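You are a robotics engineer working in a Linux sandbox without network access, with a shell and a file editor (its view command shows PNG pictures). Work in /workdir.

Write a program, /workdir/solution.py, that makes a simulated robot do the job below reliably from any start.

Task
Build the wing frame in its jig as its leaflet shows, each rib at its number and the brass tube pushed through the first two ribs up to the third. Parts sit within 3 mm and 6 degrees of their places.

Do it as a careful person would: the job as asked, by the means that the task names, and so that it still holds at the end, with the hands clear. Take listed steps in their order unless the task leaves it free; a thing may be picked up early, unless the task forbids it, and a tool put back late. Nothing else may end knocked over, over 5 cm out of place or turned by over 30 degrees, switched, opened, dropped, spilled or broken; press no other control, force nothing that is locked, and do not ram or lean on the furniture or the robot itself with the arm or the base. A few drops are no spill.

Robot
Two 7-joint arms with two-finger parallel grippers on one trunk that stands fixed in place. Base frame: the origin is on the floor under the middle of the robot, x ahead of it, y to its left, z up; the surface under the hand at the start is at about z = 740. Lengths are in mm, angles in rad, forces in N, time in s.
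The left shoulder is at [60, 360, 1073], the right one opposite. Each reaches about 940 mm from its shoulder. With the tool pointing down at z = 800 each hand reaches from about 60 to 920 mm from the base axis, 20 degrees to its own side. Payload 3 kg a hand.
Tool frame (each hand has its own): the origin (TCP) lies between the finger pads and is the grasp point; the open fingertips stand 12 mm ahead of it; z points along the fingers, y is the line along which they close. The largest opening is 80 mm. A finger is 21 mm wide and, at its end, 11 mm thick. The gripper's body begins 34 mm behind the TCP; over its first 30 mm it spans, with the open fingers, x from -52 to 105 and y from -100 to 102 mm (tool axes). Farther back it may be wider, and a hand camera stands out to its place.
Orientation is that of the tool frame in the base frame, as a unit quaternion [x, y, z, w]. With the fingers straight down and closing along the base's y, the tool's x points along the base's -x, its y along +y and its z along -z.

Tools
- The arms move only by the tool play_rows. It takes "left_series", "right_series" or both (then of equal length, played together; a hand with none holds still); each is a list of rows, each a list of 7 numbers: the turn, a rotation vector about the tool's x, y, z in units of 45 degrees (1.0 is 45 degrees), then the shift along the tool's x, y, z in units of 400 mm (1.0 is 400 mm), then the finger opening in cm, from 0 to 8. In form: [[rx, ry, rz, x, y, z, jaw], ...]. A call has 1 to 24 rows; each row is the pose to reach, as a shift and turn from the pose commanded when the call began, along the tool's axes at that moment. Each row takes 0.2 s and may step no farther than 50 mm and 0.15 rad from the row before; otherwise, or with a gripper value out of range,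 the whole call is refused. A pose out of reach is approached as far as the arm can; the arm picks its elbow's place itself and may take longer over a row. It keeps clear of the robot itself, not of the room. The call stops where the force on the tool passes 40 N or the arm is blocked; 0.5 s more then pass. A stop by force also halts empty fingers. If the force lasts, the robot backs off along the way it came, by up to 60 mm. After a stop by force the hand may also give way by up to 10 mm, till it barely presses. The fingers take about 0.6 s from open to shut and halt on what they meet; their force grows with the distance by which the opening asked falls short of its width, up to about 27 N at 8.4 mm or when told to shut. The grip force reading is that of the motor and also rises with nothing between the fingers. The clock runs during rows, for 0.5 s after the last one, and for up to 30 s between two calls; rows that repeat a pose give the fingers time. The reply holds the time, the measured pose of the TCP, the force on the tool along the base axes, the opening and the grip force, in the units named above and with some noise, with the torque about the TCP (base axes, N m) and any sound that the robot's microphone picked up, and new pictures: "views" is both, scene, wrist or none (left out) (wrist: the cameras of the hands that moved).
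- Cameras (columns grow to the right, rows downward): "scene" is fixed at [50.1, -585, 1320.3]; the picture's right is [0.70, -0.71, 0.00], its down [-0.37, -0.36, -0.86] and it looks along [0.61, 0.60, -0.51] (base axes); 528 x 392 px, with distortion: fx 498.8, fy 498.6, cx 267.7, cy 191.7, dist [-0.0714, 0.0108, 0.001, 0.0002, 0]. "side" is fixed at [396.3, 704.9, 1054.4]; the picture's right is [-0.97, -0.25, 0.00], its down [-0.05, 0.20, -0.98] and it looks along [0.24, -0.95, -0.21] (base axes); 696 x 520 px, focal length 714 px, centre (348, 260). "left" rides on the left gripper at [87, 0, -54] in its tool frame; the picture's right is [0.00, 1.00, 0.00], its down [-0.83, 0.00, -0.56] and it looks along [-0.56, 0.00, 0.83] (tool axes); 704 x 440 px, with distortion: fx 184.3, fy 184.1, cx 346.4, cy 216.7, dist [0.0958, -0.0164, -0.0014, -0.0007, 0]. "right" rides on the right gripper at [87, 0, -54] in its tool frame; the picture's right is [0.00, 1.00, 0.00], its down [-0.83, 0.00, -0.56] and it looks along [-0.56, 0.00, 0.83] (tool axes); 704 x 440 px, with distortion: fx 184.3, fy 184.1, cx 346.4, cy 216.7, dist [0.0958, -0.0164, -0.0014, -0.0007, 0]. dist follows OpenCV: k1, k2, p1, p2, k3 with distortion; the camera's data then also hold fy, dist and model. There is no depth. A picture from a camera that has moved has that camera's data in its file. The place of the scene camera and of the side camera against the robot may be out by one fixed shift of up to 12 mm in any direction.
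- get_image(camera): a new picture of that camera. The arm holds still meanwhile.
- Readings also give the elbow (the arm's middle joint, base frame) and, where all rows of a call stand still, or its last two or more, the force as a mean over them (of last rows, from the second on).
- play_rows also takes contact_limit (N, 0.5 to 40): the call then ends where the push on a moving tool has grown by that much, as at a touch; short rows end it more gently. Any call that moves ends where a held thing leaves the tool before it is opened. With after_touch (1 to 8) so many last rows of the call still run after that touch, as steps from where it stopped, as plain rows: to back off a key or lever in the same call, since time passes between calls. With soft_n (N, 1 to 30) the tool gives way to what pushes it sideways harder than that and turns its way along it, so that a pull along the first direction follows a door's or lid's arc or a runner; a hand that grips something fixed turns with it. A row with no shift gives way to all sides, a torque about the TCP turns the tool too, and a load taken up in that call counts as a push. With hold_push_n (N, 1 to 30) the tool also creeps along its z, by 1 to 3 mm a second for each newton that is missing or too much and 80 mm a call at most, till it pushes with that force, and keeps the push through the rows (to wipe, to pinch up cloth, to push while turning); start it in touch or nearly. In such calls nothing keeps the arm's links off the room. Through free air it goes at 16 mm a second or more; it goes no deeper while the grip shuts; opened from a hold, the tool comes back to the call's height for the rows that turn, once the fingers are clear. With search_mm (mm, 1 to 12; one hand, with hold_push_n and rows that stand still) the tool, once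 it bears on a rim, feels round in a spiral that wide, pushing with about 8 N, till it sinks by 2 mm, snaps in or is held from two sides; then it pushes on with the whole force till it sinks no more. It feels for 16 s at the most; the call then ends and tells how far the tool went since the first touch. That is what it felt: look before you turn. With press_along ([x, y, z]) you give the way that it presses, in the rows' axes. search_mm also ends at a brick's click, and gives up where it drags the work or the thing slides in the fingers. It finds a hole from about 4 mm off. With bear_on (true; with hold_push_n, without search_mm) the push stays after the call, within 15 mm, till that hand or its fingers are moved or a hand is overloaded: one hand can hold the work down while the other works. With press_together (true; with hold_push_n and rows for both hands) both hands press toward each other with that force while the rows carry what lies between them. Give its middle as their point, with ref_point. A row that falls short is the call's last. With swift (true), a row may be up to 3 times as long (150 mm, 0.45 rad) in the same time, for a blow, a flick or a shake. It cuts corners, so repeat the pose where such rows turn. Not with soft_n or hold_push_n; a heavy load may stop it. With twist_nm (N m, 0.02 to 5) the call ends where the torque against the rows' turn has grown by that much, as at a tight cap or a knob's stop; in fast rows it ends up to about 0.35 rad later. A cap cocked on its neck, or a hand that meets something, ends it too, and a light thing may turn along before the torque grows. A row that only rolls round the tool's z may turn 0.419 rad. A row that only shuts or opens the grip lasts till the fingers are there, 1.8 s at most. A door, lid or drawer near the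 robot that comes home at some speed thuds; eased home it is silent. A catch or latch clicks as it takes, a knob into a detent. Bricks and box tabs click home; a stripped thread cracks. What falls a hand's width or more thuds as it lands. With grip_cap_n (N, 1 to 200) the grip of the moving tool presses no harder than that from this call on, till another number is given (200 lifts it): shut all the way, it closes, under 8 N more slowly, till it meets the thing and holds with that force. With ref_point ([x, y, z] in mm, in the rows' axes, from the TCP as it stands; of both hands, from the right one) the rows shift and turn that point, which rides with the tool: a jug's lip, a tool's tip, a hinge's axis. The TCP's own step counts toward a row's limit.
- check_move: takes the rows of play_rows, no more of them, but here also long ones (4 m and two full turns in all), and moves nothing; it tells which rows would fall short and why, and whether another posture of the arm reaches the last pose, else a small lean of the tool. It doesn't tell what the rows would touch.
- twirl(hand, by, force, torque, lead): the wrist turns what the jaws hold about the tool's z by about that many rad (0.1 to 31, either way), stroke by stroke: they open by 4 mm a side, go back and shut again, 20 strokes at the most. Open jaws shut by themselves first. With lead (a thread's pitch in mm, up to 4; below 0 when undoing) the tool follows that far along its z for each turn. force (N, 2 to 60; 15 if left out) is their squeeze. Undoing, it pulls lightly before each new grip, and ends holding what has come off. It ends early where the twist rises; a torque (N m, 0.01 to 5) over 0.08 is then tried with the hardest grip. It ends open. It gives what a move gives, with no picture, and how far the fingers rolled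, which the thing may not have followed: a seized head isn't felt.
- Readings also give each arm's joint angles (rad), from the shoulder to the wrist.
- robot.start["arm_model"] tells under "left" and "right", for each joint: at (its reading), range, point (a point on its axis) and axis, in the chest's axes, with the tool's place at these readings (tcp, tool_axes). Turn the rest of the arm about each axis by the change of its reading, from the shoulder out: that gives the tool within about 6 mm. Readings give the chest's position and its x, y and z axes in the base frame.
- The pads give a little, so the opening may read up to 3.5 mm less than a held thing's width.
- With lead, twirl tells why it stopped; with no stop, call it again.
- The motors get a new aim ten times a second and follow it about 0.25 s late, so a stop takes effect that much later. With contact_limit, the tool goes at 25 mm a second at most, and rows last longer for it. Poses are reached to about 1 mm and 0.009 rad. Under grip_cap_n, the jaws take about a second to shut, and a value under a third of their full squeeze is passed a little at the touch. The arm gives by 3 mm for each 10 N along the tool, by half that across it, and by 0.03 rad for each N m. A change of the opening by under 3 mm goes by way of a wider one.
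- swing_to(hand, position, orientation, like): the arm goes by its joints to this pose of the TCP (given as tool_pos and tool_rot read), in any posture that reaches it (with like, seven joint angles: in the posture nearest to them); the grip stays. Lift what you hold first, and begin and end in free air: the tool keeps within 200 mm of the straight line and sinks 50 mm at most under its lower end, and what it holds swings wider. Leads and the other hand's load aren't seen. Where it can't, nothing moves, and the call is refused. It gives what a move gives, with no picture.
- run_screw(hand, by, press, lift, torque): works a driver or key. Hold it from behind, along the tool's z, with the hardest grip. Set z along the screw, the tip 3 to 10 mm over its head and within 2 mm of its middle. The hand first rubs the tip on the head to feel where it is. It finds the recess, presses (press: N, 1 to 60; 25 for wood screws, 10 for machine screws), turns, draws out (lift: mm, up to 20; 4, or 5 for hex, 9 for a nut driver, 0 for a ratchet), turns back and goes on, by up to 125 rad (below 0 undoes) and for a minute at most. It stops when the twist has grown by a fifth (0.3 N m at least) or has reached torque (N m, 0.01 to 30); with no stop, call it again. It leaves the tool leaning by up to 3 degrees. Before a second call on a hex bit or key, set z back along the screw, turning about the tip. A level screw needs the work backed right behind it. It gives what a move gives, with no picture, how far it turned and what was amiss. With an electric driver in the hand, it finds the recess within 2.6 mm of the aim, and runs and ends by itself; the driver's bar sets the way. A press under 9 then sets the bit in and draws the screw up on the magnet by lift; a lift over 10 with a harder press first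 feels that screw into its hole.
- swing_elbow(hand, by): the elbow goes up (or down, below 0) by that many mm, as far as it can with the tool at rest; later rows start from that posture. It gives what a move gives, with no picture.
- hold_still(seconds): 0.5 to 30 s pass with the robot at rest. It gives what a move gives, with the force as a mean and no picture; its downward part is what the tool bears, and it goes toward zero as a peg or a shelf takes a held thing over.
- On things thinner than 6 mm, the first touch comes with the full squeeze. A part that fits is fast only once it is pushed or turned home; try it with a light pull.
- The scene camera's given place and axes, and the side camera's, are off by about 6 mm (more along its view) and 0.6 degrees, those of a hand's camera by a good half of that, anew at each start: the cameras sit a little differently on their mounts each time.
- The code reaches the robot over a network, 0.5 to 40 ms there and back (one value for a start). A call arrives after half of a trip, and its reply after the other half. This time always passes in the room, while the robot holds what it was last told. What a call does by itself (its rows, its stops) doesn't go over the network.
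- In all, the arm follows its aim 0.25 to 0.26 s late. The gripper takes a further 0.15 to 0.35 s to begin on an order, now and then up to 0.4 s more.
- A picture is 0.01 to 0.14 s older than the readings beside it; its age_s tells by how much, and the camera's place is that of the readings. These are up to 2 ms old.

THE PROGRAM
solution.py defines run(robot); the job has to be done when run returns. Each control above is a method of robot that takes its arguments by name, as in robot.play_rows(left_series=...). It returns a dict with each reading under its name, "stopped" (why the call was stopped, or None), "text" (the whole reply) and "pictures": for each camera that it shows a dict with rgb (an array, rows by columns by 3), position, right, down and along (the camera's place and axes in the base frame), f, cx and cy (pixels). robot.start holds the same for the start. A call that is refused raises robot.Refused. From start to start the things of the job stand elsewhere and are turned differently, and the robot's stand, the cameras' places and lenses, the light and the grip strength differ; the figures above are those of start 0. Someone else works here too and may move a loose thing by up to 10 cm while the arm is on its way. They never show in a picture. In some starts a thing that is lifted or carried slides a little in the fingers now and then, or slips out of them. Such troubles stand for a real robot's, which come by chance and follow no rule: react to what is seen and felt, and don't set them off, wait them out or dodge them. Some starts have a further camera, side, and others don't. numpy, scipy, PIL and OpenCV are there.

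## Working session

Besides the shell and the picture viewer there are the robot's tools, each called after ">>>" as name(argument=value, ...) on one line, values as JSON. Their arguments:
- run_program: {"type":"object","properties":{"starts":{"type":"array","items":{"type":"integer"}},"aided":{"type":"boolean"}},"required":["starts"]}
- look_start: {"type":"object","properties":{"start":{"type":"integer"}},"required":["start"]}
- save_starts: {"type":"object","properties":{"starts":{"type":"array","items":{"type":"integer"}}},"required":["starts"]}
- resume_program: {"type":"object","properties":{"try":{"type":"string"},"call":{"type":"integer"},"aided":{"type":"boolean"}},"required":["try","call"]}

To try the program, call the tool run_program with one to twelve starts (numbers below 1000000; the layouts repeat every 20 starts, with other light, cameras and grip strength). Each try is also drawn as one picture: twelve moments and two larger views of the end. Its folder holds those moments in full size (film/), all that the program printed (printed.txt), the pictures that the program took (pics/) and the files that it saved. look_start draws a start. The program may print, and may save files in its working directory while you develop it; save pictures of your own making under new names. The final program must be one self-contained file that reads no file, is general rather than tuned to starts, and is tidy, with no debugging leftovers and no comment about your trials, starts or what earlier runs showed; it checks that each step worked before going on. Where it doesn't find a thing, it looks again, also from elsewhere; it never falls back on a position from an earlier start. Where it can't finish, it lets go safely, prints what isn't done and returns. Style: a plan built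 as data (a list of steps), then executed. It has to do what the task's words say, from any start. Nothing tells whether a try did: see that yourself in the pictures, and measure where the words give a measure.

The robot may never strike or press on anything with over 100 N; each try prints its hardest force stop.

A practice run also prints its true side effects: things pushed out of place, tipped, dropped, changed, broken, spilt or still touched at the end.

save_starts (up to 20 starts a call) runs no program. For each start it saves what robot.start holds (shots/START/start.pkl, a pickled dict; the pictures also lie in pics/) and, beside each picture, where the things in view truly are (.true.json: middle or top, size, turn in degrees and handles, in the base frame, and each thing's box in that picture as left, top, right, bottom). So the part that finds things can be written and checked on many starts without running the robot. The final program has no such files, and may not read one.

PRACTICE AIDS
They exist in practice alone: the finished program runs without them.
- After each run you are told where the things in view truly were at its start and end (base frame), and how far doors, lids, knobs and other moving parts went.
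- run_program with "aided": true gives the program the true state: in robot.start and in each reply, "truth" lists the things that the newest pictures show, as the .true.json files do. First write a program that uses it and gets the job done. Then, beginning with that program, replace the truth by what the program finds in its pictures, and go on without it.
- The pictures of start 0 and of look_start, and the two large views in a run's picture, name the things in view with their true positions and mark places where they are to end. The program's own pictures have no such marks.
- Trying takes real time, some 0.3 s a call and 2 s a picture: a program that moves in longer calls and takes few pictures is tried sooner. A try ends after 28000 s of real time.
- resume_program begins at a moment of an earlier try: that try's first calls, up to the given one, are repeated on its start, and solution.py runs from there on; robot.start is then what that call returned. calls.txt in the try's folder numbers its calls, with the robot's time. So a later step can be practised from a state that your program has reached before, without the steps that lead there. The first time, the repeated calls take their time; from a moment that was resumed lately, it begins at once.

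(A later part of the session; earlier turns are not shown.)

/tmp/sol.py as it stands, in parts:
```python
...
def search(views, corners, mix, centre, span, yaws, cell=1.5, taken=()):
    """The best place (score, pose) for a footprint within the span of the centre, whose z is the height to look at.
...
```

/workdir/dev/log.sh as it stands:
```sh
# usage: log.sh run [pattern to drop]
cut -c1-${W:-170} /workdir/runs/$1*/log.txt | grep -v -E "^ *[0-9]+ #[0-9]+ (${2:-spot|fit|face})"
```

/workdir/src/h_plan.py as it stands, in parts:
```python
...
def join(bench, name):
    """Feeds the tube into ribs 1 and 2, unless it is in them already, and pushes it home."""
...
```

```bash
cd /workdir; W=190 sh dev/log.sh 039_start76 'face|STATE|ribs|press |spot|fit|found|parked|drag|last look|can_go' | awk '/STEP push the tube/{f=1} f' | head -120
```

```text
1254 #717 STEP push the tube through ribs 1 and 2 up to rib 3 0
1265 #717 route tube 29.30 R x18 z9.0 l0 r0 o13 c16 drag:R y-4 l0 by(2 -60)
1300 #725 route tube 29.30 R x18 z9.0 l0 r0 o13 c16 drag:R y-4 l-0 by(2 -60)
1325 #735 shove down True (0.25 -0.11 -0.64) (0.00 -0.50 0.30)
1342 #742 shoved (2.55 -59.21 -0.54) (2.00 -59.97 0.00) (0.10 1.20 2.60)
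1346 #743 route tube 15.50 R x18 z9.0 l0 r0 o13 c16 None
1353 #745 T-moved tube (755.00 -282.00 744.00 86.00 18.00) (757.00 -333.00 744.00 86.00 18.00)
1363 #749 route tube 15.50 R x18 z9.0 l0 r0 o13 c16 None
1386 #767 gripped tube 6.90 8.00 (0.28 0.02 -0.19) (-0.09 0.08 0.01)
1407 #772 T-held tube (-5.60 0.52 -0.22) (-90.00 15.00)
1407 #772 HOLD tube 0.80 (-1.59 -3.71) 6.90
1411 #774 T-held tube (-6.02 -0.39 2.65) (-90.00 15.00)
1411 #774 HOLD tube 0.84 (-1.96 1.07) 6.90
1426 #780 fed 88.00 ((0 0) (0 0)) True [89.41 -0.21 0.08 | -0.14 -0.01 -0.15] (1.10 1.40 0.70)
1432 #783 T-moved rib 1 (636.00 -59.00 777.00 -90.00 0.00) (634.00 -62.00 779.00 -90.00 14.00)
1432 #783 T-held tube (-6.02 -0.16 2.50) (-90.00 15.00)
1432 #783 HOLD tube 0.77 (0.49 -0.69) 6.90
1452 #792 fed 88.00 ((0 1) (0 1)) True [83.52 -0.22 1.62 | 0.20 0.31 -0.39] (-0.20 0.50 0.90)
1459 #795 T-moved rib 1 (634.00 -62.00 779.00 -90.00 14.00) (634.00 -66.00 778.00 -90.00 63.00)
1459 #795 T-held tube (-5.24 0.35 2.59) (-90.00 15.00)
1461 #796 SETBACK the jig is not where it was 
1496 #808 lowered [-0.64 -0.88 0.92 | 0.02 0.13 -0.20] (-0.50 0.10 -0.30)
1515 #815 T-moved rib 1 (634.00 -66.00 778.00 -90.00 63.00) (634.00 -66.00 778.00 -90.00 69.00)
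1515 #815 T-moved rib 7 (624.00 -324.00 777.00 -90.00 0.00) (621.00 -324.00 777.00 -90.00 0.00)
1515 #815 T-moved tube (626.00 -5.00 779.00 -90.00 15.00) (756.00 -334.00 744.00 86.00 16.00)
1550 #829 STEP push the tube through ribs 1 and 2 up to rib 3 1
1552 #829 route tube 18.00 R x24 z9.0 l0 r0 o13 c18 None
1582 #838 route tube 18.00 R x24 z9.0 l0 r0 o13 c18 None
1597 #844 gripped tube 6.60 8.00 (-0.04 0.06 0.44) (0.04 0.02 -0.10)
1620 #849 T-held tube (0.36 0.29 -0.46) (-90.00 14.00)
1620 #849 HOLD tube 0.93 (-1.38 -0.61) 6.60
1625 #851 T-held tube (-0.74 0.29 -0.46) (-90.00 14.00)
1626 #851 HOLD tube 0.92 (-1.54 -0.81) 6.60
1644 #861 fed 88.00 ((0 0) (0 0)) True [85.41 0.43 0.16 | 0.25 0.15 -0.02] (0.20 0.30 0.20)
1651 #864 T-moved rib 1 (634.00 -66.00 778.00 -90.00 69.00) (635.00 -71.00 775.00 89.00 112.00)
1651 #864 T-held tube (0.44 -0.09 1.25) (-90.00 13.00)
1651 #864 HOLD tube 0.92 (0.26 0.30) 6.60
1660 #868 fed 88.00 ((0 1) (0 1)) True [85.45 -0.24 2.35 | 0.18 -0.09 0.15] (0.30 1.40 0.40)
1667 #871 T-held tube (-0.59 0.02 0.42) (-90.00 14.00)
1667 #871 HOLD tube 0.92 (0.18 0.00) 6.60
1679 #878 fed 88.00 ((0 -1) (0 -1)) True [84.81 -0.69 -0.53 | 0.10 -0.18 0.14] (0.20 0.20 -0.40)
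1686 #881 T-held tube (-0.29 0.05 1.32) (-90.00 14.00)
1687 #881 HOLD tube 0.92 (-0.15 0.12) 6.60
1697 #885 fed 88.00 ((-1 0) (-1 0)) True [85.02 -1.74 0.67 | -0.05 0.31 0.14] (0.00 1.30 -0.60)
1703 #888 T-held tube (-0.23 -0.35 0.68) (-90.00 14.00)
1703 #888 HOLD tube 0.92 (0.22 0.13) 6.60
1712 #892 fed 88.00 ((1 0) (1 0)) True [85.49 0.78 1.24 | 0.11 -0.18 0.13] (0.80 0.80 0.10)
1719 #895 T-held tube (-0.49 -0.08 1.22) (-90.00 14.00)
1719 #895 HOLD tube 0.91 (0.09 0.10) 6.60
1730 #900 fed 88.00 ((0 2) (0 2)) True [84.50 -0.20 3.89 | 0.03 -0.11 -0.00] (0.20 0.60 0.70)
1737 #903 T-moved rib 1 (635.00 -71.00 775.00 89.00 112.00) (635.00 -71.00 775.00 90.00 109.00)
1737 #903 T-held tube (-0.58 -0.24 0.68) (-90.00 14.00)
1738 #903 HOLD tube 0.92 (0.25 0.08) 6.60
1752 #909 fed 88.00 ((0 -2) (0 -2)) False [81.99 -0.73 -2.07 | 0.03 -0.10 -0.03] (-0.40 0.60 0.00)
1761 #910 rubs [69.99 -0.36 -0.97 | 0.04 -0.10 0.13] (0.70 1.30 0.30)
1766 #911 rubs [68.99 -0.87 -1.37 | 0.04 -0.10 0.13] (0.10 1.40 -0.40)
1770 #912 rubs [68.09 -0.27 -1.07 | 0.04 -0.10 0.13] (0.80 1.00 0.60)
1773 #913 rubs [66.66 -0.37 -1.60 | -0.29 0.06 0.21] (0.20 0.40 0.40)
1779 #914 rubs [60.13 0.31 -1.30 | -0.05 0.79 0.29] (0.20 1.40 0.00)
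1783 #915 rubs [59.53 -0.30 -0.90 | -0.05 0.79 0.29] (0.40 3.00 -0.40)
1786 #916 rubs [58.68 -0.42 -1.10 | -0.13 0.54 0.29] (0.10 2.30 0.30)
1790 #917 rubs [57.86 -0.79 -1.10 | 0.20 0.06 0.13] (0.60 2.00 0.70)
1794 #918 rubs [57.07 -0.58 -1.24 | -0.05 -0.51 0.21] (0.40 2.70 1.30)
1797 #919 rubs [56.74 0.11 -1.31 | -0.13 -0.92 0.45] (0.60 2.40 0.80)
1800 #920 rubs [56.43 0.22 -1.38 | -0.05 -0.83 0.94] (0.90 0.90 0.80)
1804 #921 rubs [56.04 -0.11 -1.01 | 0.03 -0.92 1.26] (0.00 2.00 0.80)
1807 #922 rubs [55.63 -0.46 -1.38 | -0.05 -0.83 1.10] (0.20 1.20 1.10)
1811 #923 rubs [54.93 -0.43 -1.58 | 0.12 -0.83 0.61] (0.10 1.80 -0.20)
1815 #924 rubs [54.31 -0.88 -1.55 | 0.20 -1.24 -0.20] (-0.30 3.00 0.20)
1818 #925 rubs [53.67 -0.19 -1.74 | -0.05 -0.51 -0.03] (0.90 2.50 -0.60)
1822 #926 rubs [53.05 -0.44 -1.63 | 0.03 0.71 -0.36] (0.40 2.40 1.10)
1825 #927 rubs [53.24 -0.57 -1.52 | 0.27 1.92 -0.19] (-0.70 1.50 -0.50)
1829 #928 rubs [52.60 -0.90 -0.55 | 0.27 1.60 -0.35] (-0.10 2.80 0.10)
1833 #929 rubs [51.39 -1.20 -0.34 | -0.21 0.46 -0.36] (-0.80 2.40 0.00)
1837 #930 rubs [51.26 -0.70 -0.15 | -0.21 -1.00 0.13] (-0.30 2.60 0.60)
1842 #931 rubs [50.72 -0.54 -1.10 | -0.20 0.30 0.94] (-1.00 1.90 -0.60)
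1848 #932 rubs [50.16 -0.73 -0.89 | 0.14 1.27 1.75] (0.10 3.20 0.90)
1854 #933 rubs [49.24 -1.33 -0.45 | 0.12 3.94 2.65] (-1.70 3.00 1.00)
1860 #934 SHORT [627.03 -23.89 783.65 | -179.94 -2.12 -91.60] [628.00 -25.40 784.00 | -179.74 -6.49 -88.88] 132.23 time: 1447.0 (0.39 0.78 0.18 1.69 -0.34 0.76 -0.82)
1874 #936 SETBACK the right hand fell short 
1910 #948 lowered [-0.16 0.56 0.60 | -0.15 -0.09 0.04] (0.30 0.60 0.00)
1930 #955 T-moved rib 1 (635.00 -71.00 775.00 90.00 109.00) (636.00 -68.00 782.00 98.00 175.00)
1930 #955 T-moved upper spar (604.00 -204.00 784.00 -90.00 0.00) (604.00 -200.00 787.00 -91.00 2.00)
1930 #955 T-moved tube (627.00 0.00 778.00 -90.00 14.00) (757.00 -334.00 744.00 86.00 18.00)
1959 #966 STEP push the tube through ribs 1 and 2 up to rib 3 2
1962 #966 route tube 18.00 R x24 z9.0 l0 r0 o13 c18 None
1995 #975 route tube 18.00 R x24 z9.0 l0 r0 o13 c18 None
2016 #988 gripped tube 7.00 8.00 (-0.26 0.19 -0.15) (0.00 -0.03 0.00)
2040 #993 T-held tube (0.04 -0.06 0.05) (-90.00 16.00)
2040 #993 HOLD tube 0.93 (-1.49 0.17) 7.00
2045 #995 T-held tube (-0.76 -0.36 0.45) (-90.00 16.00)
2045 #995 HOLD tube 0.92 (-1.48 0.17) 7.00
2060 #1004 fed 88.00 ((0 0) (0 0)) False [82.95 0.23 0.57 | -0.08 -0.24 0.28] (-1.00 0.00 0.50)
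2072 #1005 rubs [58.92 0.05 0.94 | -0.08 -0.08 -0.04] (0.00 0.90 1.50)
2075 #1006 rubs [57.62 -0.06 0.74 | -0.08 -0.08 -0.04] (0.80 2.10 -0.10)
2079 #1007 rubs [57.01 0.06 0.98 | -0.16 0.00 -0.12] (0.70 0.60 0.60)
2082 #1008 rubs [56.38 -0.02 0.74 | 0.00 0.16 0.12] (0.50 2.30 0.60)
2085 #1009 rubs [55.92 -0.06 1.31 | -0.24 0.57 0.12] (0.90 1.90 1.10)
2089 #1010 rubs [55.81 0.08 1.11 | 0.00 1.30 0.12] (1.20 2.00 0.80)
2092 #1011 rubs [55.40 -0.11 1.58 | 0.09 0.73 0.12] (0.20 2.70 -0.60)
2095 #1012 rubs [55.22 0.08 1.21 | 0.09 0.57 0.36] (0.30 2.40 0.10)
2098 #1013 rubs [55.07 0.41 0.81 | 0.25 -0.40 0.12] (0.80 1.20 1.20)
2101 #1014 rubs [54.86 0.40 0.54 | 0.01 -0.32 0.28] (1.40 2.40 0.20)
2105 #1015 rubs [54.68 0.30 0.37 | 0.00 -0.49 0.77] (0.70 1.40 0.90)
2109 #1016 rubs [54.07 0.01 0.61 | 0.08 -0.40 1.25] (0.80 2.20 0.50)
2113 #1017 rubs [53.77 -0.38 0.31 | -0.08 -0.40 0.93] (-0.90 2.00 1.60)
2116 #1018 rubs [53.27 -0.15 0.61 | -0.08 -0.40 0.12] (0.50 2.20 0.10)
2119 #1019 rubs [52.65 -0.50 1.48 | 0.25 -0.24 -0.61] (-0.10 1.70 -0.60)
2122 #1020 rubs [52.07 0.04 1.28 | 0.08 0.24 -0.53] (1.10 2.00 1.70)
2124 #1021 rubs [51.91 -0.19 1.85 | -0.09 1.38 -0.53] (0.30 1.20 -0.20)
2128 #1022 rubs [51.66 0.34 1.80 | 0.06 3.16 -0.53] (0.10 2.00 1.10)
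2131 #1023 rubs [51.23 0.48 2.66 | 0.15 2.59 -0.36] (0.10 1.00 -0.50)
2134 #1024 rubs [50.86 -0.20 1.68 | 0.08 1.70 -0.20] (0.50 2.30 1.00)
2136 #1025 rubs [50.71 0.12 1.44 | 0.00 0.65 -0.04] (0.40 2.90 0.60)
2139 #1026 rubs [50.66 -0.18 0.88 | 0.00 0.97 0.20] (0.10 1.60 0.30)
2142 #1027 rubs [51.01 0.26 1.02 | 0.10 2.03 1.09] (-0.30 2.10 0.10)
2147 #1028 rubs [50.83 0.25 1.10 | 0.38 3.40 1.91] (0.40 2.30 -0.60)
2151 #1029 rubs [49.81 -0.74 2.01 | 0.21 4.38 1.34] (0.20 1.90 0.70)
2154 #1030 rubs [49.31 -0.62 1.94 | 0.11 6.08 0.77] (0.80 2.10 0.40)
2156 #1031 SHORT [626.53 -24.77 784.05 | -179.98 -1.69 -91.58] [626.40 -24.70 783.50 | -179.80 -8.27 -90.50] 133.86 time: 1622.8 (0.41 0.78 0.17 1.68 -0.34 0.79 -0.78)
```

```bash
cd /workdir; W=190 sh dev/log.sh 039_start68 'face|STATE|ribs|press |spot|fit|found|parked|drag|last look|can_go' | awk '/STEP stand rib 1/{f=1} f' | head -130
```

```text
 734 #369 STEP stand rib 1 at its number 0
 734 #369 route rib 1 7.33 Lf x20 z19.5 l0 r0 o16 c7 None
 756 #379 route rib 1 7.33 Lf x20 z19.5 l0 r0 o16 c7 None
 778 #397 gripped rib 1 3.70 4.00 (-0.51 -0.40 0.02) (-0.05 -0.06 0.12)
 795 #401 T-held rib 1 (-0.06 0.22 -1.05) (-90.00 0.00)
 795 #401 HOLD rib 1 0.88 (0.33 0.33) 3.70
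 816 #413 poke 0 0 23 [0.17 -0.51 0.16 | -0.22 -0.35 0.06] (-0.38 -0.49 3.96)
 823 #417 T-moved rib 1 (585.00 41.00 808.00 -90.00 0.00) (585.00 40.00 777.00 -90.00 0.00)
 827 #419 PLACED rib 1 0.94 [-0.17 0.15 0.25 | 0.19 0.14 -0.01] (0.17 0.16 0.34)
 827 #419 STEP stand rib 2 at its number 0
 827 #419 route rib 2 7.33 Lf x20 z19.5 l0 r0 o16 c7 None
 840 #426 route rib 2 9.00 Lf x20 z19.5 l0 r0 o12 c9 None
 853 #438 gripped rib 2 3.70 4.00 (-0.11 0.25 -0.28) (0.02 0.19 0.02)
 869 #442 T-held rib 2 (0.12 -0.01 -1.56) (-90.00 0.00)
 869 #442 HOLD rib 2 0.85 (-1.11 -1.11) 3.30
 888 #453 poke 0 0 14 [0.42 -0.35 1.07 | -0.28 -0.37 -0.25] (-0.46 0.82 4.48)
 896 #457 T-moved rib 2 (583.00 -3.00 808.00 -90.00 0.00) (584.00 -4.00 777.00 -90.00 0.00)
 900 #459 PLACED rib 2 0.96 [0.76 0.11 0.41 | -0.20 0.24 -0.20] (0.76 0.22 0.56)
 900 #459 STEP stand rib 3 at its number 0
 900 #459 route rib 3 3.33 R x20 z19.5 l0 r0 o16 c3 None
 923 #470 route rib 3 3.33 R x20 z19.5 l0 r0 o16 c3 None
 937 #488 gripped rib 3 3.50 4.00 (0.18 -0.50 -0.84) (-0.07 0.09 -0.03)
 948 #492 T-held rib 3 (0.55 0.41 -0.38) (-89.00 0.00)
 948 #492 HOLD rib 3 0.85 (1.71 1.71) 3.50
 959 #498 poke 0 0 14 [0.29 0.25 0.16 | 0.08 -0.14 -0.14] (0.30 -0.42 4.23)
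 964 #502 T-moved rib 3 (583.00 -47.00 808.00 -89.00 0.00) (582.00 -48.00 777.00 -90.00 0.00)
 968 #504 PLACED rib 3 0.92 [0.69 -0.26 0.32 | -0.37 0.13 -0.08] (0.69 0.38 0.39)
 968 #504 STEP stand rib 4 at its number 0
 968 #504 route rib 4 7.33 Lf x20 z19.5 l0 r0 o16 c7 None
 984 #513 route rib 4 7.33 Lf x20 z19.5 l0 r0 o16 c7 None
 998 #526 gripped rib 4 3.40 4.00 (0.04 0.20 -0.02) (-0.10 -0.02 -0.21)
1011 #530 T-held rib 4 (0.21 0.05 -0.47) (-90.00 0.00)
1011 #530 HOLD rib 4 0.83 (0.34 0.34) 3.40
1025 #541 poke 0 0 14 [-0.40 -0.25 -0.21 | -0.05 0.16 -0.02] (-0.99 -0.02 4.01)
1031 #545 T-moved rib 4 (579.00 -92.00 810.00 -90.00 0.00) (579.00 -92.00 777.00 -90.00 0.00)
1035 #547 PLACED rib 4 0.91 [-0.21 0.25 0.31 | 0.07 0.18 0.15] (0.22 0.46 0.40)
1035 #547 STEP stand rib 5 at its number 0
1035 #547 route rib 5 3.33 R x20 z19.5 l0 r0 o16 c3 None
1054 #558 route rib 5 3.33 R x20 z19.5 l0 r0 o16 c3 None
1067 #575 gripped rib 5 3.40 4.00 (0.25 -0.18 -0.99) (0.25 -0.08 -0.07)
1076 #579 T-held rib 5 (0.32 0.03 0.07) (-90.00 0.00)
1076 #579 HOLD rib 5 0.86 (0.02 0.02) 3.40
1089 #589 poke 0 0 14 [-0.35 0.21 0.57 | -0.23 -0.06 -0.26] (-0.86 -0.58 4.63)
1096 #593 T-moved rib 5 (579.00 -135.00 808.00 -90.00 0.00) (577.00 -136.00 777.00 -90.00 0.00)
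1100 #595 PLACED rib 5 0.95 [-0.36 -0.44 0.40 | -0.39 -0.00 -0.13] (0.36 0.60 0.41)
1100 #595 STEP stand rib 6 at its number 0
1100 #595 route rib 6 7.33 Lf x20 z19.5 l0 r0 o16 c7 None
1116 #604 route rib 6 7.33 Lf x20 z19.5 l0 r0 o16 c7 None
1128 #615 gripped rib 6 3.30 4.00 (-0.01 -0.29 -0.22) (0.01 -0.34 0.17)
1138 #619 T-held rib 6 (0.14 -0.49 -0.17) (-89.00 0.00)
1138 #619 HOLD rib 6 0.79 (0.05 0.05) 3.30
1153 #629 poke 0 0 14 [0.22 -0.19 0.06 | 0.03 0.03 -0.24] (-0.75 -0.22 3.86)
1159 #633 T-moved rib 6 (577.00 -180.00 809.00 -89.00 0.00) (576.00 -180.00 777.00 -90.00 0.00)
1162 #635 PLACED rib 6 0.91 [0.55 -0.04 0.28 | 0.06 0.03 0.13] (0.55 0.10 0.29)
1162 #635 STEP stand rib 7 at its number 0
1162 #635 route rib 7 3.33 R x20 z19.5 l0 r0 o16 c3 None
1182 #646 route rib 7 3.33 R x20 z19.5 l0 r0 o16 c3 None
1196 #664 gripped rib 7 3.30 4.00 (0.16 0.46 0.89) (0.19 -0.10 0.40)
1204 #668 T-held rib 7 (0.34 -0.01 -2.36) (-90.00 1.00)
1204 #668 HOLD rib 7 0.86 (-1.17 -1.17) 3.30
1219 #680 poke 0 0 14 [0.16 0.07 2.43 | 0.02 -0.08 0.10] (-0.84 -0.92 4.94)
1225 #684 T-moved rib 1 (585.00 40.00 777.00 -90.00 0.00) (576.00 29.00 781.00 172.00 92.00)
1225 #684 T-moved rib 2 (584.00 -4.00 777.00 -90.00 0.00) (575.00 -8.00 784.00 -86.00 11.00)
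1225 #684 T-moved rib 3 (582.00 -48.00 777.00 -90.00 0.00) (575.00 -49.00 782.00 -88.00 9.00)
1225 #684 T-moved rib 4 (579.00 -92.00 777.00 -90.00 0.00) (575.00 -92.00 781.00 -88.00 8.00)
1225 #684 T-moved rib 5 (577.00 -136.00 777.00 -90.00 0.00) (575.00 -136.00 781.00 -88.00 8.00)
1225 #684 T-moved rib 6 (576.00 -180.00 777.00 -90.00 0.00) (575.00 -180.00 780.00 -88.00 9.00)
1225 #684 T-moved rib 7 (575.00 -223.00 808.00 -90.00 1.00) (574.00 -224.00 780.00 -89.00 3.00)
1225 #684 T-moved lower spar (555.00 -104.00 770.00 -90.00 0.00) (551.00 -103.00 776.00 -87.00 22.00)
1228 #686 PLACED rib 7 0.94 [0.81 -0.15 3.48 | -1.36 2.67 0.46] (0.84 0.34 4.58)
1228 #686 SETBACK the rib 7 is not in its place 
1279 #712 STEP stand rib 7 at its number 1
1279 #712 route rib 7 3.33 R x20 z19.5 l0 r0 o16 c3 None
1298 #721 route rib 7 3.33 R x20 z19.5 l0 r0 o16 c3 None
1323 #739 gripped rib 7 3.00 4.00 (-0.33 -0.03 -0.10) (-0.10 1.75 0.07)
1334 #742 T-moved rib 1 (576.00 29.00 781.00 172.00 92.00) (580.00 29.00 781.00 170.00 93.00)
1334 #742 T-moved rib 6 (575.00 -180.00 780.00 -88.00 9.00) (575.00 -180.00 779.00 -90.00 4.00)
1334 #742 T-held rib 7 (-0.48 0.14 -0.75) (-90.00 0.00)
1334 #742 T-moved lower spar (551.00 -103.00 776.00 -87.00 22.00) (552.00 -103.00 775.00 -88.00 13.00)
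1335 #742 HOLD rib 7 0.84 (-0.51 -0.51) 2.90
1355 #752 poke 0 0 14 [0.75 0.28 0.41 | 0.11 -0.00 -0.37] (-0.72 -0.31 5.04)
1366 #756 T-moved rib 1 (580.00 29.00 781.00 170.00 93.00) (583.00 29.00 780.00 166.00 93.00)
1366 #756 T-moved rib 2 (575.00 -8.00 784.00 -86.00 11.00) (579.00 -6.00 781.00 -86.00 9.00)
1366 #756 T-moved rib 3 (575.00 -49.00 782.00 -88.00 9.00) (578.00 -49.00 780.00 -88.00 7.00)
1366 #756 T-moved rib 7 (573.00 -224.00 808.00 -90.00 0.00) (574.00 -224.00 777.00 -90.00 1.00)
1366 #756 T-moved lower spar (552.00 -103.00 775.00 -88.00 13.00) (552.00 -103.00 774.00 -88.00 9.00)
1370 #758 PLACED rib 7 0.86 [0.60 -0.13 -0.12 | 0.08 0.27 -0.42] (0.60 0.56 0.40)
1370 #758 STEP lay the upper spar 0
1370 #758 route upper spar 3.33 R x-56 z9.5 l0 r0 o20 c3 None
1393 #770 route upper spar 3.33 R x-56 z9.5 l0 r0 o20 c3 None
1407 #777 gripped upper spar 7.10 8.00 (-0.31 -0.06 -0.63) (0.08 0.15 0.13)
1421 #781 T-held upper spar (0.21 -0.36 -0.60) (-90.00 2.00)
1422 #781 HOLD upper spar 0.72 (-0.37 -0.37) 7.10
1443 #791 poke 0 0 11 [0.35 -0.50 3.64 | -0.35 -0.39 -0.13] (-0.21 -0.20 4.06)
1466 #802 poke 0 1 11 [-0.22 1.01 3.05 | -0.27 0.01 -0.13] (-0.40 -0.33 4.27)
1480 #806 slid True [-148.36 2.37 2.96 | -0.10 -1.52 -0.13] (2.52 -0.10 0.89)
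1485 #807 levelled [-1.27 1.16 4.24 | -0.27 -0.39 0.03] (2.00 1.20 3.50)
1496 #810 pressed [-1.15 1.04 3.58 | -0.02 0.18 -0.14] (0.28 0.36 4.58)
1505 #814 T-moved rib 1 (583.00 29.00 780.00 166.00 93.00) (585.00 29.00 776.00 90.00 96.00)
1505 #814 T-moved rib 2 (579.00 -6.00 781.00 -86.00 9.00) (586.00 -5.00 779.00 -86.00 7.00)
1505 #814 T-moved rib 3 (578.00 -49.00 780.00 -88.00 7.00) (581.00 -48.00 777.00 -90.00 0.00)
1505 #814 T-moved rib 4 (575.00 -92.00 781.00 -88.00 8.00) (579.00 -92.00 777.00 -90.00 0.00)
1505 #814 T-moved rib 5 (575.00 -136.00 781.00 -88.00 8.00) (576.00 -136.00 777.00 -90.00 0.00)
1505 #814 T-moved rib 6 (575.00 -180.00 779.00 -90.00 4.00) (574.00 -180.00 777.00 -90.00 0.00)
1505 #814 T-moved upper spar (555.00 -99.00 818.00 -90.00 2.00) (554.00 -104.00 791.00 -90.00 3.00)
1505 #814 T-moved lower spar (552.00 -103.00 774.00 -88.00 9.00) (555.00 -103.00 770.00 -90.00 0.00)
1505 #814 T-moved trailing edge (640.00 -105.00 770.00 -98.00 0.00) (640.00 -102.00 770.00 -98.00 0.00)
1519 #821 PLACED upper spar 0.97 [-0.98 1.03 7.36 | -0.08 -3.44 -0.17] (1.24 1.47 16.19)
1519 #821 SETBACK the upper spar is not in its place 
1564 #838 STEP lay the upper spar 1
1564 #838 SETBACK there is no room to grip the upper spar 
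1617 #857 STEP lay the upper spar 2
1618 #857 SETBACK there is no room to grip the upper spar 
1669 #875 STEP lay the upper spar 3
1669 #875 SETBACK there is no room to grip the upper spar 
1722 #894 STEP lay the upper spar 4
1722 #894 SETBACK there is no room to grip the upper spar 
1770 #910 STEP lay the upper spar 5
1770 #910 SETBACK there is no room to grip the upper spar 
1780 #912 UNDONE (lay the upper spar push the tube through ribs 1 and 2 up to rib 3 check the whole frame)
```

```bash
cd /workdir; W=220 sh dev/log.sh 039_start68 'xxx' | awk '/#664/{f=1} /#690/{f=0} f' | head -60; sed -n 662,690p runs/039_start68/calls.txt | cut -c1-260; ls runs/039_start68; ls runs/039_start68/pics | wc -l
```

```text
1196 #664 gripped rib 7 3.30 4.00 (0.16 0.46 0.89) (0.19 -0.10 0.40)
1198 #665 STATE seat rib 7
1204 #668 T-held rib 7 (0.34 -0.01 -2.36) (-90.00 1.00)
1204 #668 fit jig 1 0.91 [588.64 -120.11 754.30 | -0.02 0.08 0.01]
1204 #668 HOLD rib 7 0.86 (-1.17 -1.17) 3.30
1211 #676 press (0.10 0.00 -7.40) (0.18 0.10 0.48)
1213 #677 press (-0.20 -0.20 -10.20) (-0.39 -0.43 2.49)
1215 #678 press (-0.50 -0.30 -11.30) (-0.53 -0.94 2.60)
1217 #679 press (-0.50 -0.30 -11.70) (-0.37 -0.99 3.93)
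1219 #680 press (-0.50 -0.40 -11.70) (-0.83 -0.92 4.94)
1219 #680 poke 0 0 14 [0.16 0.07 2.43 | 0.02 -0.08 0.10] (-0.84 -0.92 4.94)
1225 #684 T-moved rib 1 (585.00 40.00 777.00 -90.00 0.00) (576.00 29.00 781.00 172.00 92.00)
1225 #684 T-moved rib 2 (584.00 -4.00 777.00 -90.00 0.00) (575.00 -8.00 784.00 -86.00 11.00)
1225 #684 T-moved rib 3 (582.00 -48.00 777.00 -90.00 0.00) (575.00 -49.00 782.00 -88.00 9.00)
1225 #684 T-moved rib 4 (579.00 -92.00 777.00 -90.00 0.00) (575.00 -92.00 781.00 -88.00 8.00)
1225 #684 T-moved rib 5 (577.00 -136.00 777.00 -90.00 0.00) (575.00 -136.00 781.00 -88.00 8.00)
1225 #684 T-moved rib 6 (576.00 -180.00 777.00 -90.00 0.00) (575.00 -180.00 780.00 -88.00 9.00)
1225 #684 T-moved rib 7 (575.00 -223.00 808.00 -90.00 1.00) (574.00 -224.00 780.00 -89.00 3.00)
1225 #684 T-moved lower spar (555.00 -104.00 770.00 -90.00 0.00) (551.00 -103.00 776.00 -87.00 22.00)
1228 #686 fit jig 2 0.88 [588.44 -120.27 754.20 | -0.01 0.07 0.01]
1228 #686 fit rib 7 2 0.94 [555.80 -224.42 770.43 | -1.37 2.74 0.48]
1228 #686 PLACED rib 7 0.94 [0.81 -0.15 3.48 | -1.36 2.67 0.46] (0.84 0.34 4.58)
1228 #686 SETBACK the rib 7 is not in its place 
1231 #688 parked (-0.03 0.17 -0.34 2.06 0.07 0.92 -0.41)
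1246 #698 parked (-0.04 0.16 -0.33 2.06 0.06 0.92 -0.40)
1258 #705 spot jig 0.64 [590.00 -122.00 754.20 | 0.00 0.00 0.00]
1258 #705 fit jig 6 0.84 [588.55 -120.01 754.20 | -0.00 -0.00 0.06]
1259 #705 fit jig 6 0.14 [590.12 -120.61 754.20 | 0.00 -0.00 -179.73]
1259 #705 spot stick holder 0.80 [764.55 -101.81 740.00 | 0.00 0.00 0.00]
1260 #705 fit stick holder 6 0.72 [765.25 -101.49 740.00 | 0.00 0.00 0.10]
1260 #705 spot rib holder 0.87 [614.00 188.00 740.00 | 0.00 0.00 4.00]
1260 #705 fit rib holder 6 0.85 [615.09 188.93 740.00 | -0.00 0.00 3.97]
1261 #705 fit leaflet 6 0.75 [837.38 -28.80 740.00 | 0.00 -0.00 0.00]
1277 #712 fit rib holder 9 0.89 [615.33 188.79 740.00 | -0.00 0.00 3.95]
1277 #712 ribs 0 (0) (0.00)
1277 #712 ribs 180 (6) (0.00)
1277 #712 spot upper spar 0.92 [732.75 -101.54 758.00 | 0.00 -0.00 90.10]
1277 #712 fit upper spar 6 0.96 [733.05 -101.60 758.01 | -0.00 -0.00 90.09]
1278 #712 fit upper spar 6 0.96 [732.92 -101.53 758.34 | 0.00 0.01 90.08]
1278 #712 found upper spar 0.96 [733.05 -101.60 758.01 | -0.00 -0.00 90.09]
1278 #712 spot rib 7 0.00 [521.49 194.64 752.00 | -0.00 -0.00 -86.05]
1278 #712 fit rib 7 6 0.00 [521.49 194.64 752.00 | -0.00 -0.00 -86.05]
1278 #712 fit rib 7 6 0.86 [555.03 -224.04 770.71 | -1.37 2.74 0.41]
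1278 #712 found rib 7 0.86 [555.03 -224.04 770.71 | -1.37 2.74 0.41]
1278 #712 spot tube 0.68 [718.75 -80.58 753.00 | 0.00 -0.00 84.10]
1278 #712 fit tube 6 0.98 [717.70 -80.69 758.91 | -0.44 -13.79 87.74]
1278 #712 fit tube 6 0.98 [717.68 -80.62 758.98 | -0.41 -13.83 87.76]
1278 #712 found tube 0.98 [717.68 -80.62 758.98 | -0.41 -13.83 87.76]
1279 #712 fit stick holder 6 0.74 [765.25 -101.50 740.00 | 0.00 0.00 0.11]
1279 #712 fit rib holder 6 0.85 [615.09 188.93 740.00 | -0.00 0.00 3.97]
1279 #712 STEP stand rib 7 at its number 1
1279 #712 route rib 7 3.33 R x20 z19.5 l0 r0 o16 c3 None
1285 #714 parked (-0.68 0.17 0.33 2.05 -0.07 0.93 -0.30)
1297 #721 fit rib 7 3 0.93 [555.85 -224.26 770.64 | -1.37 2.74 0.49]
1298 #721 route rib 7 3.33 R x20 z19.5 l0 r0 o16 c3 None
1301 #723 last look rib 7 0.90 45 [0.04 -0.01 -0.01 | -0.00 0.00 0.08]
1323 #739 gripped rib 7 3.00 4.00 (-0.33 -0.03 -0.10) (-0.10 1.75 0.07)
1330 #740 STATE seat rib 7
1334 #742 T-moved rib 1 (576.00 29.00 781.00 172.00 92.00) (580.00 29.00 781.00 170.00 93.00)
1334 #742 T-moved rib 6 (575.00 -180.00 780.00 -88.00 9.00) (575.00 -180.00 779.00 -90.00 4.00)
662 1007.5 s play_rows
663 1008.2 s play_rows
664 1009.7 s play_rows
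665 1012.2 s play_rows
666 1013.8 s play_rows
667 1018.9 s play_rows
668 1018.9 s get_image
669 1021.0 s play_rows
670 1021.7 s play_rows
671 1022.5 s play_rows
672 1023.2 s play_rows
673 1023.9 s play_rows
674 1024.6 s play_rows
675 1025.3 s play_rows
676 1026.6 s play_rows
677 1028.0 s play_rows
678 1029.3 s play_rows
679 1030.6 s play_rows
680 1031.9 s play_rows
681 1033.8 s play_rows
682 1036.4 s play_rows
683 1038.3 s play_rows
684 1038.3 s get_image
685 1040.7 s play_rows
686 1040.7 s get_image
687 1041.7 s play_rows
688 1045.0 s play_rows
689 1045.8 s play_rows
690 1051.1 s play_rows
calls.txt
film
film.png
log.txt
pics
printed.txt
solution.py
state_106.pkl
state_141.pkl
state_171.pkl
state_235.pkl
state_265.pkl
state_340.pkl
state_369.pkl
state_398.pkl
state_419.pkl
state_439.pkl
state_459.pkl
state_489.pkl
state_49.pkl
state_504.pkl
state_527.pkl
state_547.pkl
state_576.pkl
state_595.pkl
state_616.pkl
state_635.pkl
state_665.pkl
state_740.pkl
state_758.pkl
state_778.pkl
state_85.pkl
366
```

```bash
cd /workdir; W=190 sh dev/log.sh 039_start81 'face|STATE|ribs|press |spot|fit|found|parked|drag|last look|can_go' | awk '/STEP lay the upper/{f=1} f' | head -90
```

```text
1074 #603 STEP lay the upper spar 0
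1074 #603 route upper spar 3.33 R x-56 z9.5 l0 r0 o20 c3 None
1099 #618 route upper spar 3.33 R x-56 z9.5 l0 r0 o20 c3 None
1117 #634 gripped upper spar 7.00 8.00 (0.68 -0.44 0.03) (-0.02 0.17 0.10)
1125 #638 T-held upper spar (0.12 -0.44 0.80) (-90.00 2.00)
1125 #638 HOLD upper spar 0.83 (-0.23 -0.23) 7.00
1136 #645 poke 0 0 11 [0.30 -0.46 4.84 | -0.24 0.14 0.13] (-0.43 -0.03 3.97)
1151 #656 poke 0 1 11 [0.43 1.13 4.45 | 0.08 -0.19 -0.04] (-0.01 0.61 4.44)
1166 #667 poke 0 -1 11 [0.62 -1.80 4.47 | -0.16 -0.11 -0.04] (0.20 0.62 4.40)
1175 #673 poke 0 2 11 [-0.09 1.91 4.50 | -0.08 -0.02 -0.04] (-0.10 0.85 4.12)
1188 #683 poke 0 -2 11 [0.19 -1.79 4.32 | 0.01 0.06 0.36] (0.11 -0.02 4.18)
1190 #684 SETBACK the upper spar does not go into its place 
1203 #695 lowered [-0.30 0.00 0.20 | -0.40 0.08 -0.04] (-0.20 -0.10 -0.30)
1213 #702 T-moved upper spar (605.00 -49.00 819.00 -90.00 2.00) (791.00 -70.00 761.00 -90.00 0.00)
1239 #716 STEP lay the upper spar 1
1240 #716 route upper spar 3.65 R x-56 z9.5 l0 r0 o20 c4 None
1270 #730 route upper spar 3.60 R x-56 z9.5 l0 r0 o20 c4 None
1290 #749 gripped upper spar 6.90 8.00 (-0.53 -0.06 0.07) (-0.14 -0.10 0.14)
1301 #753 T-held upper spar (-0.61 -0.12 0.12) (-90.00 2.00)
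1301 #753 HOLD upper spar 0.85 (0.42 0.42) 6.90
1321 #760 poke 0 0 11 [0.37 -0.53 -0.51 | 0.08 0.15 0.12] (-0.11 0.45 4.62)
1331 #764 slid True [-147.79 -0.02 0.03 | 0.16 -1.79 0.12] (2.64 -0.14 0.42)
1335 #765 levelled [-0.78 -0.62 0.47 | -0.00 -0.33 0.04] (2.30 0.10 0.20)
1343 #767 pressed [-0.62 -0.41 -0.17 | -0.41 -0.09 0.12] (0.65 0.25 4.10)
1352 #771 T-moved upper spar (606.00 -50.00 820.00 -90.00 2.00) (606.00 -54.00 784.00 -90.00 0.00)
1365 #778 PLACED upper spar 0.95 [-0.97 -0.12 0.29 | -0.34 -0.07 0.11] (0.97 0.42 0.48)
1365 #778 STEP push the tube through ribs 1 and 2 up to rib 3 0
1375 #778 route tube 33.90 Lf x18 z9.0 l0 r0 o16 c16 drag:L y1 l-0 by(3 105)
1413 #789 route tube 34.50 Lf x18 z9.0 l0 r0 o13 c20 drag:L y1 l0 by(2 75)
1437 #799 shove down True (0.62 -0.12 -0.14) (-0.10 -1.30 -0.10)
1461 #808 shoved (2.62 73.98 -0.04) (2.02 74.97 0.00) (0.60 -2.10 3.50)
1467 #809 route tube 19.50 Lf x18 z9.0 l0 r0 o13 c20 None
1476 #811 T-moved tube (755.00 -15.00 744.00 91.00 0.00) (757.00 60.00 744.00 91.00 0.00)
1488 #815 route tube 19.50 Lf x18 z9.0 l0 r0 o13 c20 None
1510 #829 gripped tube 7.00 8.00 (-1.31 -0.08 0.09) (-0.10 0.10 0.08)
1524 #833 T-held tube (1.33 0.13 -0.16) (90.00 4.00)
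1525 #833 HOLD tube 0.84 (-0.30 0.31) 7.00
1530 #835 T-held tube (1.23 -0.37 0.64) (90.00 4.00)
1530 #835 HOLD tube 0.88 (-7.54 -0.15) 7.00
1551 #845 fed 88.00 ((0 0) (0 0)) True [84.39 -0.20 0.77 | 0.00 -0.02 -0.18] (-0.90 0.10 0.40)
1557 #848 T-moved rib 1 (635.00 90.00 777.00 -90.00 0.00) (635.00 89.00 777.00 -90.00 9.00)
1557 #848 T-held tube (1.51 -0.03 3.78) (90.00 6.00)
1557 #848 HOLD tube 0.85 (-0.19 0.11) 7.00
1571 #855 fed 88.00 ((0 1) (0 1)) True [83.11 0.45 1.94 | 0.00 -0.03 -0.18] (0.10 1.30 -0.10)
1578 #858 T-held tube (1.31 -0.03 3.88) (90.00 6.00)
1578 #858 HOLD tube 0.85 (-0.43 0.64) 7.00
1590 #861 fed 88.00 ((0 -1) (0 -1)) True [82.52 -0.02 -0.22 | 0.01 -0.03 -0.15] (-0.20 1.30 -0.20)
1597 #864 T-moved rib 1 (635.00 89.00 777.00 -90.00 9.00) (635.00 88.00 779.00 -90.00 17.00)
1597 #864 T-held tube (1.31 -0.23 4.38) (90.00 6.00)
1597 #864 HOLD tube 0.76 (-0.37 0.49) 7.00
1610 #871 fed 88.00 ((-1 0) (-1 0)) False [82.02 -1.14 0.81 | -0.15 -0.03 -0.02] (-0.50 -0.80 -0.50)
1636 #880 fed 44.00 ((-1 0) (-1 0)) False [40.22 -0.86 1.00 | -0.15 -0.03 -0.02] (0.10 1.30 0.60)
1662 #893 pushed [64.23 1.35 6.89 | 179.85 -0.17 0.05] (0.60 -0.10 0.80)
1665 #894 pushed [63.93 1.05 6.69 | 179.85 -0.17 0.05] (0.20 0.40 -0.20)
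1672 #897 T-moved rib 1 (635.00 88.00 779.00 -90.00 17.00) (635.00 72.00 777.00 -88.00 63.00)
1672 #897 T-moved rib 2 (634.00 46.00 777.00 -90.00 0.00) (633.00 46.00 777.00 -90.00 5.00)
1672 #897 T-moved tube (627.00 150.00 780.00 90.00 6.00) (627.00 108.00 765.00 90.00 27.00)
1676 #899 PLACED tube 0.40 [0.87 1.10 -3.74 | -0.03 2.49 -1.17] (0.93 2.12 5.92)
1676 #899 SETBACK the tube is not in its place 
1748 #925 sightings (0.60 0.59 0.54 0.51) [665.80 104.85 756.00 | 0.00 0.00 148.00]
1775 #935 sightings (0.58 0.55 0.52 0.47) [665.80 102.85 756.00 | 0.00 0.00 148.00]
1780 #935 hunted tube 0.87 (626.97 107.52 765.59) [626.97 107.52 765.59 | 0.58 27.30 90.47]
1780 #935 STEP push the tube through ribs 1 and 2 up to rib 3 1
1790 #935 route tube 22.36 Lf x30 z6.4 l-15 r0 o20 c12 None
1828 #941 route tube 22.36 Lf x30 z6.4 l-15 r0 o20 c12 None
1856 #955 gripped tube 6.80 8.00 (0.42 0.34 -1.08) (0.26 -0.11 0.02)
1866 #958 T-moved rib 1 (635.00 72.00 777.00 -88.00 63.00) (635.00 70.00 775.00 -169.00 90.00)
1866 #958 T-held tube (0.87 -0.12 -0.84) (90.00 1.00)
1866 #958 HOLD tube 0.65 (-3.18 2.16) 6.80
1870 #960 T-held tube (0.14 -0.29 0.63) (90.00 2.00)
1870 #960 HOLD tube 0.87 (-11.87 0.42) 6.80
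1888 #970 fed 88.00 ((0 0) (0 0)) False [81.34 0.34 0.06 | -0.13 0.17 -0.27] (0.30 -0.10 -0.80)
1913 #979 fed 44.00 ((0 0) (0 0)) True [35.20 -0.97 0.89 | 0.04 -0.32 -0.35] (-0.40 0.80 1.20)
1929 #984 fed 44.00 ((0 0) (0 1)) False [29.02 -1.38 1.27 | 0.18 1.47 0.15] (-0.60 -0.30 1.40)
1948 #991 pushed [63.90 -0.49 6.44 | -179.91 -0.08 0.06] (0.90 0.30 0.50)
1950 #992 pushed [61.40 -0.01 6.64 | -179.91 -0.08 0.06] (-0.20 -0.50 -0.70)
1958 #995 T-moved rib 1 (635.00 70.00 775.00 -169.00 90.00) (634.00 72.00 779.00 -89.00 29.00)
1958 #995 T-moved rib 2 (633.00 46.00 777.00 -90.00 5.00) (633.00 47.00 777.00 -90.00 0.00)
1958 #995 T-moved tube (627.00 150.00 777.00 90.00 2.00) (628.00 125.00 759.00 84.00 26.00)
1963 #997 PLACED tube 0.31 [-0.16 1.51 -6.70 | 0.01 0.22 0.64] (0.16 2.07 6.90)
1963 #997 SETBACK the tube is not in its place 
2043 #1026 sightings (0.69 0.60 0.60 0.54) [627.44 121.72 744.00 | 0.00 0.00 -96.00]
2071 #1036 sightings (0.63 0.55 0.52 0.49) [627.44 121.72 744.00 | 0.00 0.00 -96.00]
2078 #1036 hunted tube 0.90 (627.77 125.18 759.54) [627.77 125.18 759.54 | -0.02 18.94 84.05]
2078 #1036 STEP push the tube through ribs 1 and 2 up to rib 3 2
2088 #1036 route tube 19.36 Lf x23 z8.0 l0 r0 o20 c9 None
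2125 #1042 route tube 19.36 Lf x23 z8.0 l0 r0 o20 c9 None
2150 #1061 gripped tube 7.00 8.00 (0.10 -0.45 -1.79) (-0.14 0.11 -0.07)
2156 #1064 T-moved rib 1 (634.00 72.00 779.00 -89.00 29.00) (635.00 72.00 779.00 -89.00 22.00)
2156 #1064 T-held tube (1.07 0.21 0.01) (90.00 20.00)
```

```bash
cd /workdir; ls runs | tr '\n' ' '; echo; python - <<'E'
import glob,re
for f in sorted(glob.glob('runs/*/log.txt')):
    if int(f[5:8])<24: continue
    out=[]
    for l in open(f):
        m=re.search(r'#(\d+) T-held (.*?) \((\S+) (\S+) (\S+)\) \((\S+) (\S+)\)',l)
        if m and max(abs(float(m[3])),abs(float(m[4])),abs(float(m[5])))>1.7: out.append('%s:%s(%.1f %.1f %.1f t%.0f)'%(m[1],m[2].replace(' ','')[:7],*map(float,m.group(3,4,5,7))))
    if out: print(f[5:-8],' '.join(out[:7]))
E
```

```text
002_start0 003_start0 004_start0 005_start0 006_start0 009_start1 009_start13 009_start16 010_start1 011_start1 012_start1 013_start2 014_start2 015_start2 016_start2 017_start2 018_start2 019_start2 020_start2 021_start2 022_start3 022_start4 022_start5 022_start6 022_start7 022_start9 023_start2 024_start16 025_start20 025_start21 025_start28 025_start32 025_start33 025_start36 026_start21 026_start32 026_start36 026_start5 027_start32 027_start33 027_start34 027_start36 027_start41 027_start5 028_start52 028_start56 028_start60 028_start61 029_start61 030_start68 030_start70 030_start73 030_start74 030_start76 030_start79 031_start76 032_start0 033_start0 034_start43 034_start46 035_start43 035_start46 036_start46 037_start46 038_start46 039_start46 039_start68 039_start76 039_start81 
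025_start20 381:rib1(0.8 -0.1 -1.8 t0) 468:rib3(0.3 -0.3 -2.1 t0) 556:rib5(0.2 -0.4 -3.9 t0)
025_start28 506:rib3(0.4 0.5 -3.8 t0) 761:rib7(-0.0 -0.3 -2.8 t1)
028_start56 547:rib5(0.6 0.4 -3.6 t0)
030_start68 551:rib5(-0.2 0.4 -1.7 t1)
030_start70 201:leading(0.1 0.7 -2.5 t2) 564:rib6(1.0 0.3 -2.7 t0)
030_start74 485:rib1(-0.9 0.2 -2.9 t0) 791:uppersp(0.0 0.6 -1.7 t2)
030_start76 245:leading(-0.2 -0.1 -2.6 t3) 624:rib6(0.0 -0.3 -2.1 t1) 930:tube(-0.0 -0.4 -3.4 t19) 1053:tube(-0.4 -0.5 -2.7 t19) 1176:tube(0.1 0.5 -2.1 t18)
035_start43 649:rib2(-1.8 4.4 0.3 t114) 711:rib2(0.1 0.2 2.8 t10) 898:rib3(-0.0 1.0 -1.7 t57) 955:rib3(0.2 -0.5 -6.1 t89) 958:rib3(0.2 -0.5 -6.1 t89)
039_start68 668:rib7(0.3 -0.0 -2.4 t1)
039_start76 772:tube(-5.6 0.5 -0.2 t15) 774:tube(-6.0 -0.4 2.6 t15) 783:tube(-6.0 -0.2 2.5 t15) 795:tube(-5.2 0.3 2.6 t15) 1429:tube(-0.2 -0.4 -3.3 t20) 1488:tube(0.2 -0.6 1.8 t19) 1500:tube(-0.5 0.4 1.8 t19)
039_start81 848:tube(1.5 -0.0 3.8 t6) 858:tube(1.3 -0.0 3.9 t6) 864:tube(1.3 -0.2 4.4 t6) 1241:tube(1.0 -0.1 1.9 t19) 1371:tube(1.0 -0.3 3.5 t20) 1472:tube(-11.6 0.2 -0.0 t19) 1474:tube(-11.2 0.4 -0.2 t19)
```

```bash
cd /workdir; for f in runs/0[23]*/log.txt; do awk -v f=$f '/STEP stand rib 7/{g=1} /STEP lay the upper/{g=0} g&&/ press /{s=s" "$6"/"$9} g&&/poke/{print substr(f,6,12), s, "|", $7,$8,$9,$14,$15; exit}' $f; done | tr -d '()[]' | cut -c1-170 | tail -50
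```

```text
025_start28/  -8.00/0.07 -11.80/2.73 -11.80/3.93 | -0.12 -0.13 2.44 -0.92 -0.03
025_start33/  -8.10/-0.08 -13.10/2.35 -13.10/4.54 | -0.46 0.20 0.36 -0.47 0.29
025_start36/  -8.10/0.12 -13.90/1.87 -13.90/4.59 -13.80/4.05 -13.80/4.73 | -0.93 0.34 -0.05 -0.77 -0.28
027_start33/  -6.50/-0.10 -10.50/0.72 -13.10/2.84 -13.10/4.84 | -0.12 0.03 -0.09 -1.31 -0.70
027_start34/  -7.40/0.08 -13.10/0.19 -13.10/4.14 | 0.78 0.21 0.28 -1.18 0.03
027_start36/  -7.80/-0.01 -11.60/0.82 -13.90/3.54 -13.90/4.56 | -0.72 0.23 0.28 -0.93 0.79
027_start5/l  -6.80/-0.32 -13.20/-0.06 -13.70/4.11 -13.70/4.62 | -0.14 0.18 0.73 -1.12 -0.22
028_start52/  -7.30/0.15 -14.00/0.97 -14.00/4.59 | 0.34 0.02 0.47 -1.21 -0.03
028_start60/  -6.90/-0.18 -13.40/0.26 -13.50/4.15 | 0.52 -0.23 0.04 -0.79 -0.13
028_start61/  -8.10/-0.06 -14.20/0.71 -14.20/4.30 | 0.68 -0.15 -0.11 -0.98 1.09
030_start68/  -7.50/0.12 -12.90/1.74 -12.90/4.75 | 0.05 0.11 1.11 -1.13 -0.40
030_start70/  -7.30/-0.08 -13.30/1.10 -13.30/4.48 | -0.24 0.18 0.15 -0.65 0.87
030_start73/  -7.30/0.13 -13.60/0.36 -13.70/3.70 | 0.05 -0.19 0.17 -1.21 -0.64
030_start74/  -8.00/0.00 -14.00/0.96 -14.00/4.50 | -0.26 0.00 0.11 -1.20 -0.74
030_start76/  -7.30/-0.16 -13.90/0.78 -13.90/4.22 | 0.35 -0.34 0.16 -1.49 0.06
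030_start79/  -7.10/-0.03 -13.80/0.64 -13.90/4.46 | 0.21 0.30 0.07 -0.23 0.60
039_start46/  -7.50/0.01 -13.50/0.26 -13.60/4.70 | 0.39 0.21 0.82 -1.24 -0.56
039_start68/  -7.40/0.48 -10.20/2.49 -11.30/2.60 -11.70/3.93 -11.70/4.94 | 0.16 0.07 2.43 -0.84 -0.92
039_start76/  -7.70/-0.22 -14.70/0.06 -14.80/3.92 | 0.35 -0.54 -0.06 -0.54 0.25
039_start81/  -8.20/-0.08 -13.40/0.94 -13.50/4.04 | 0.35 -0.30 0.62 0.16 1.09
```

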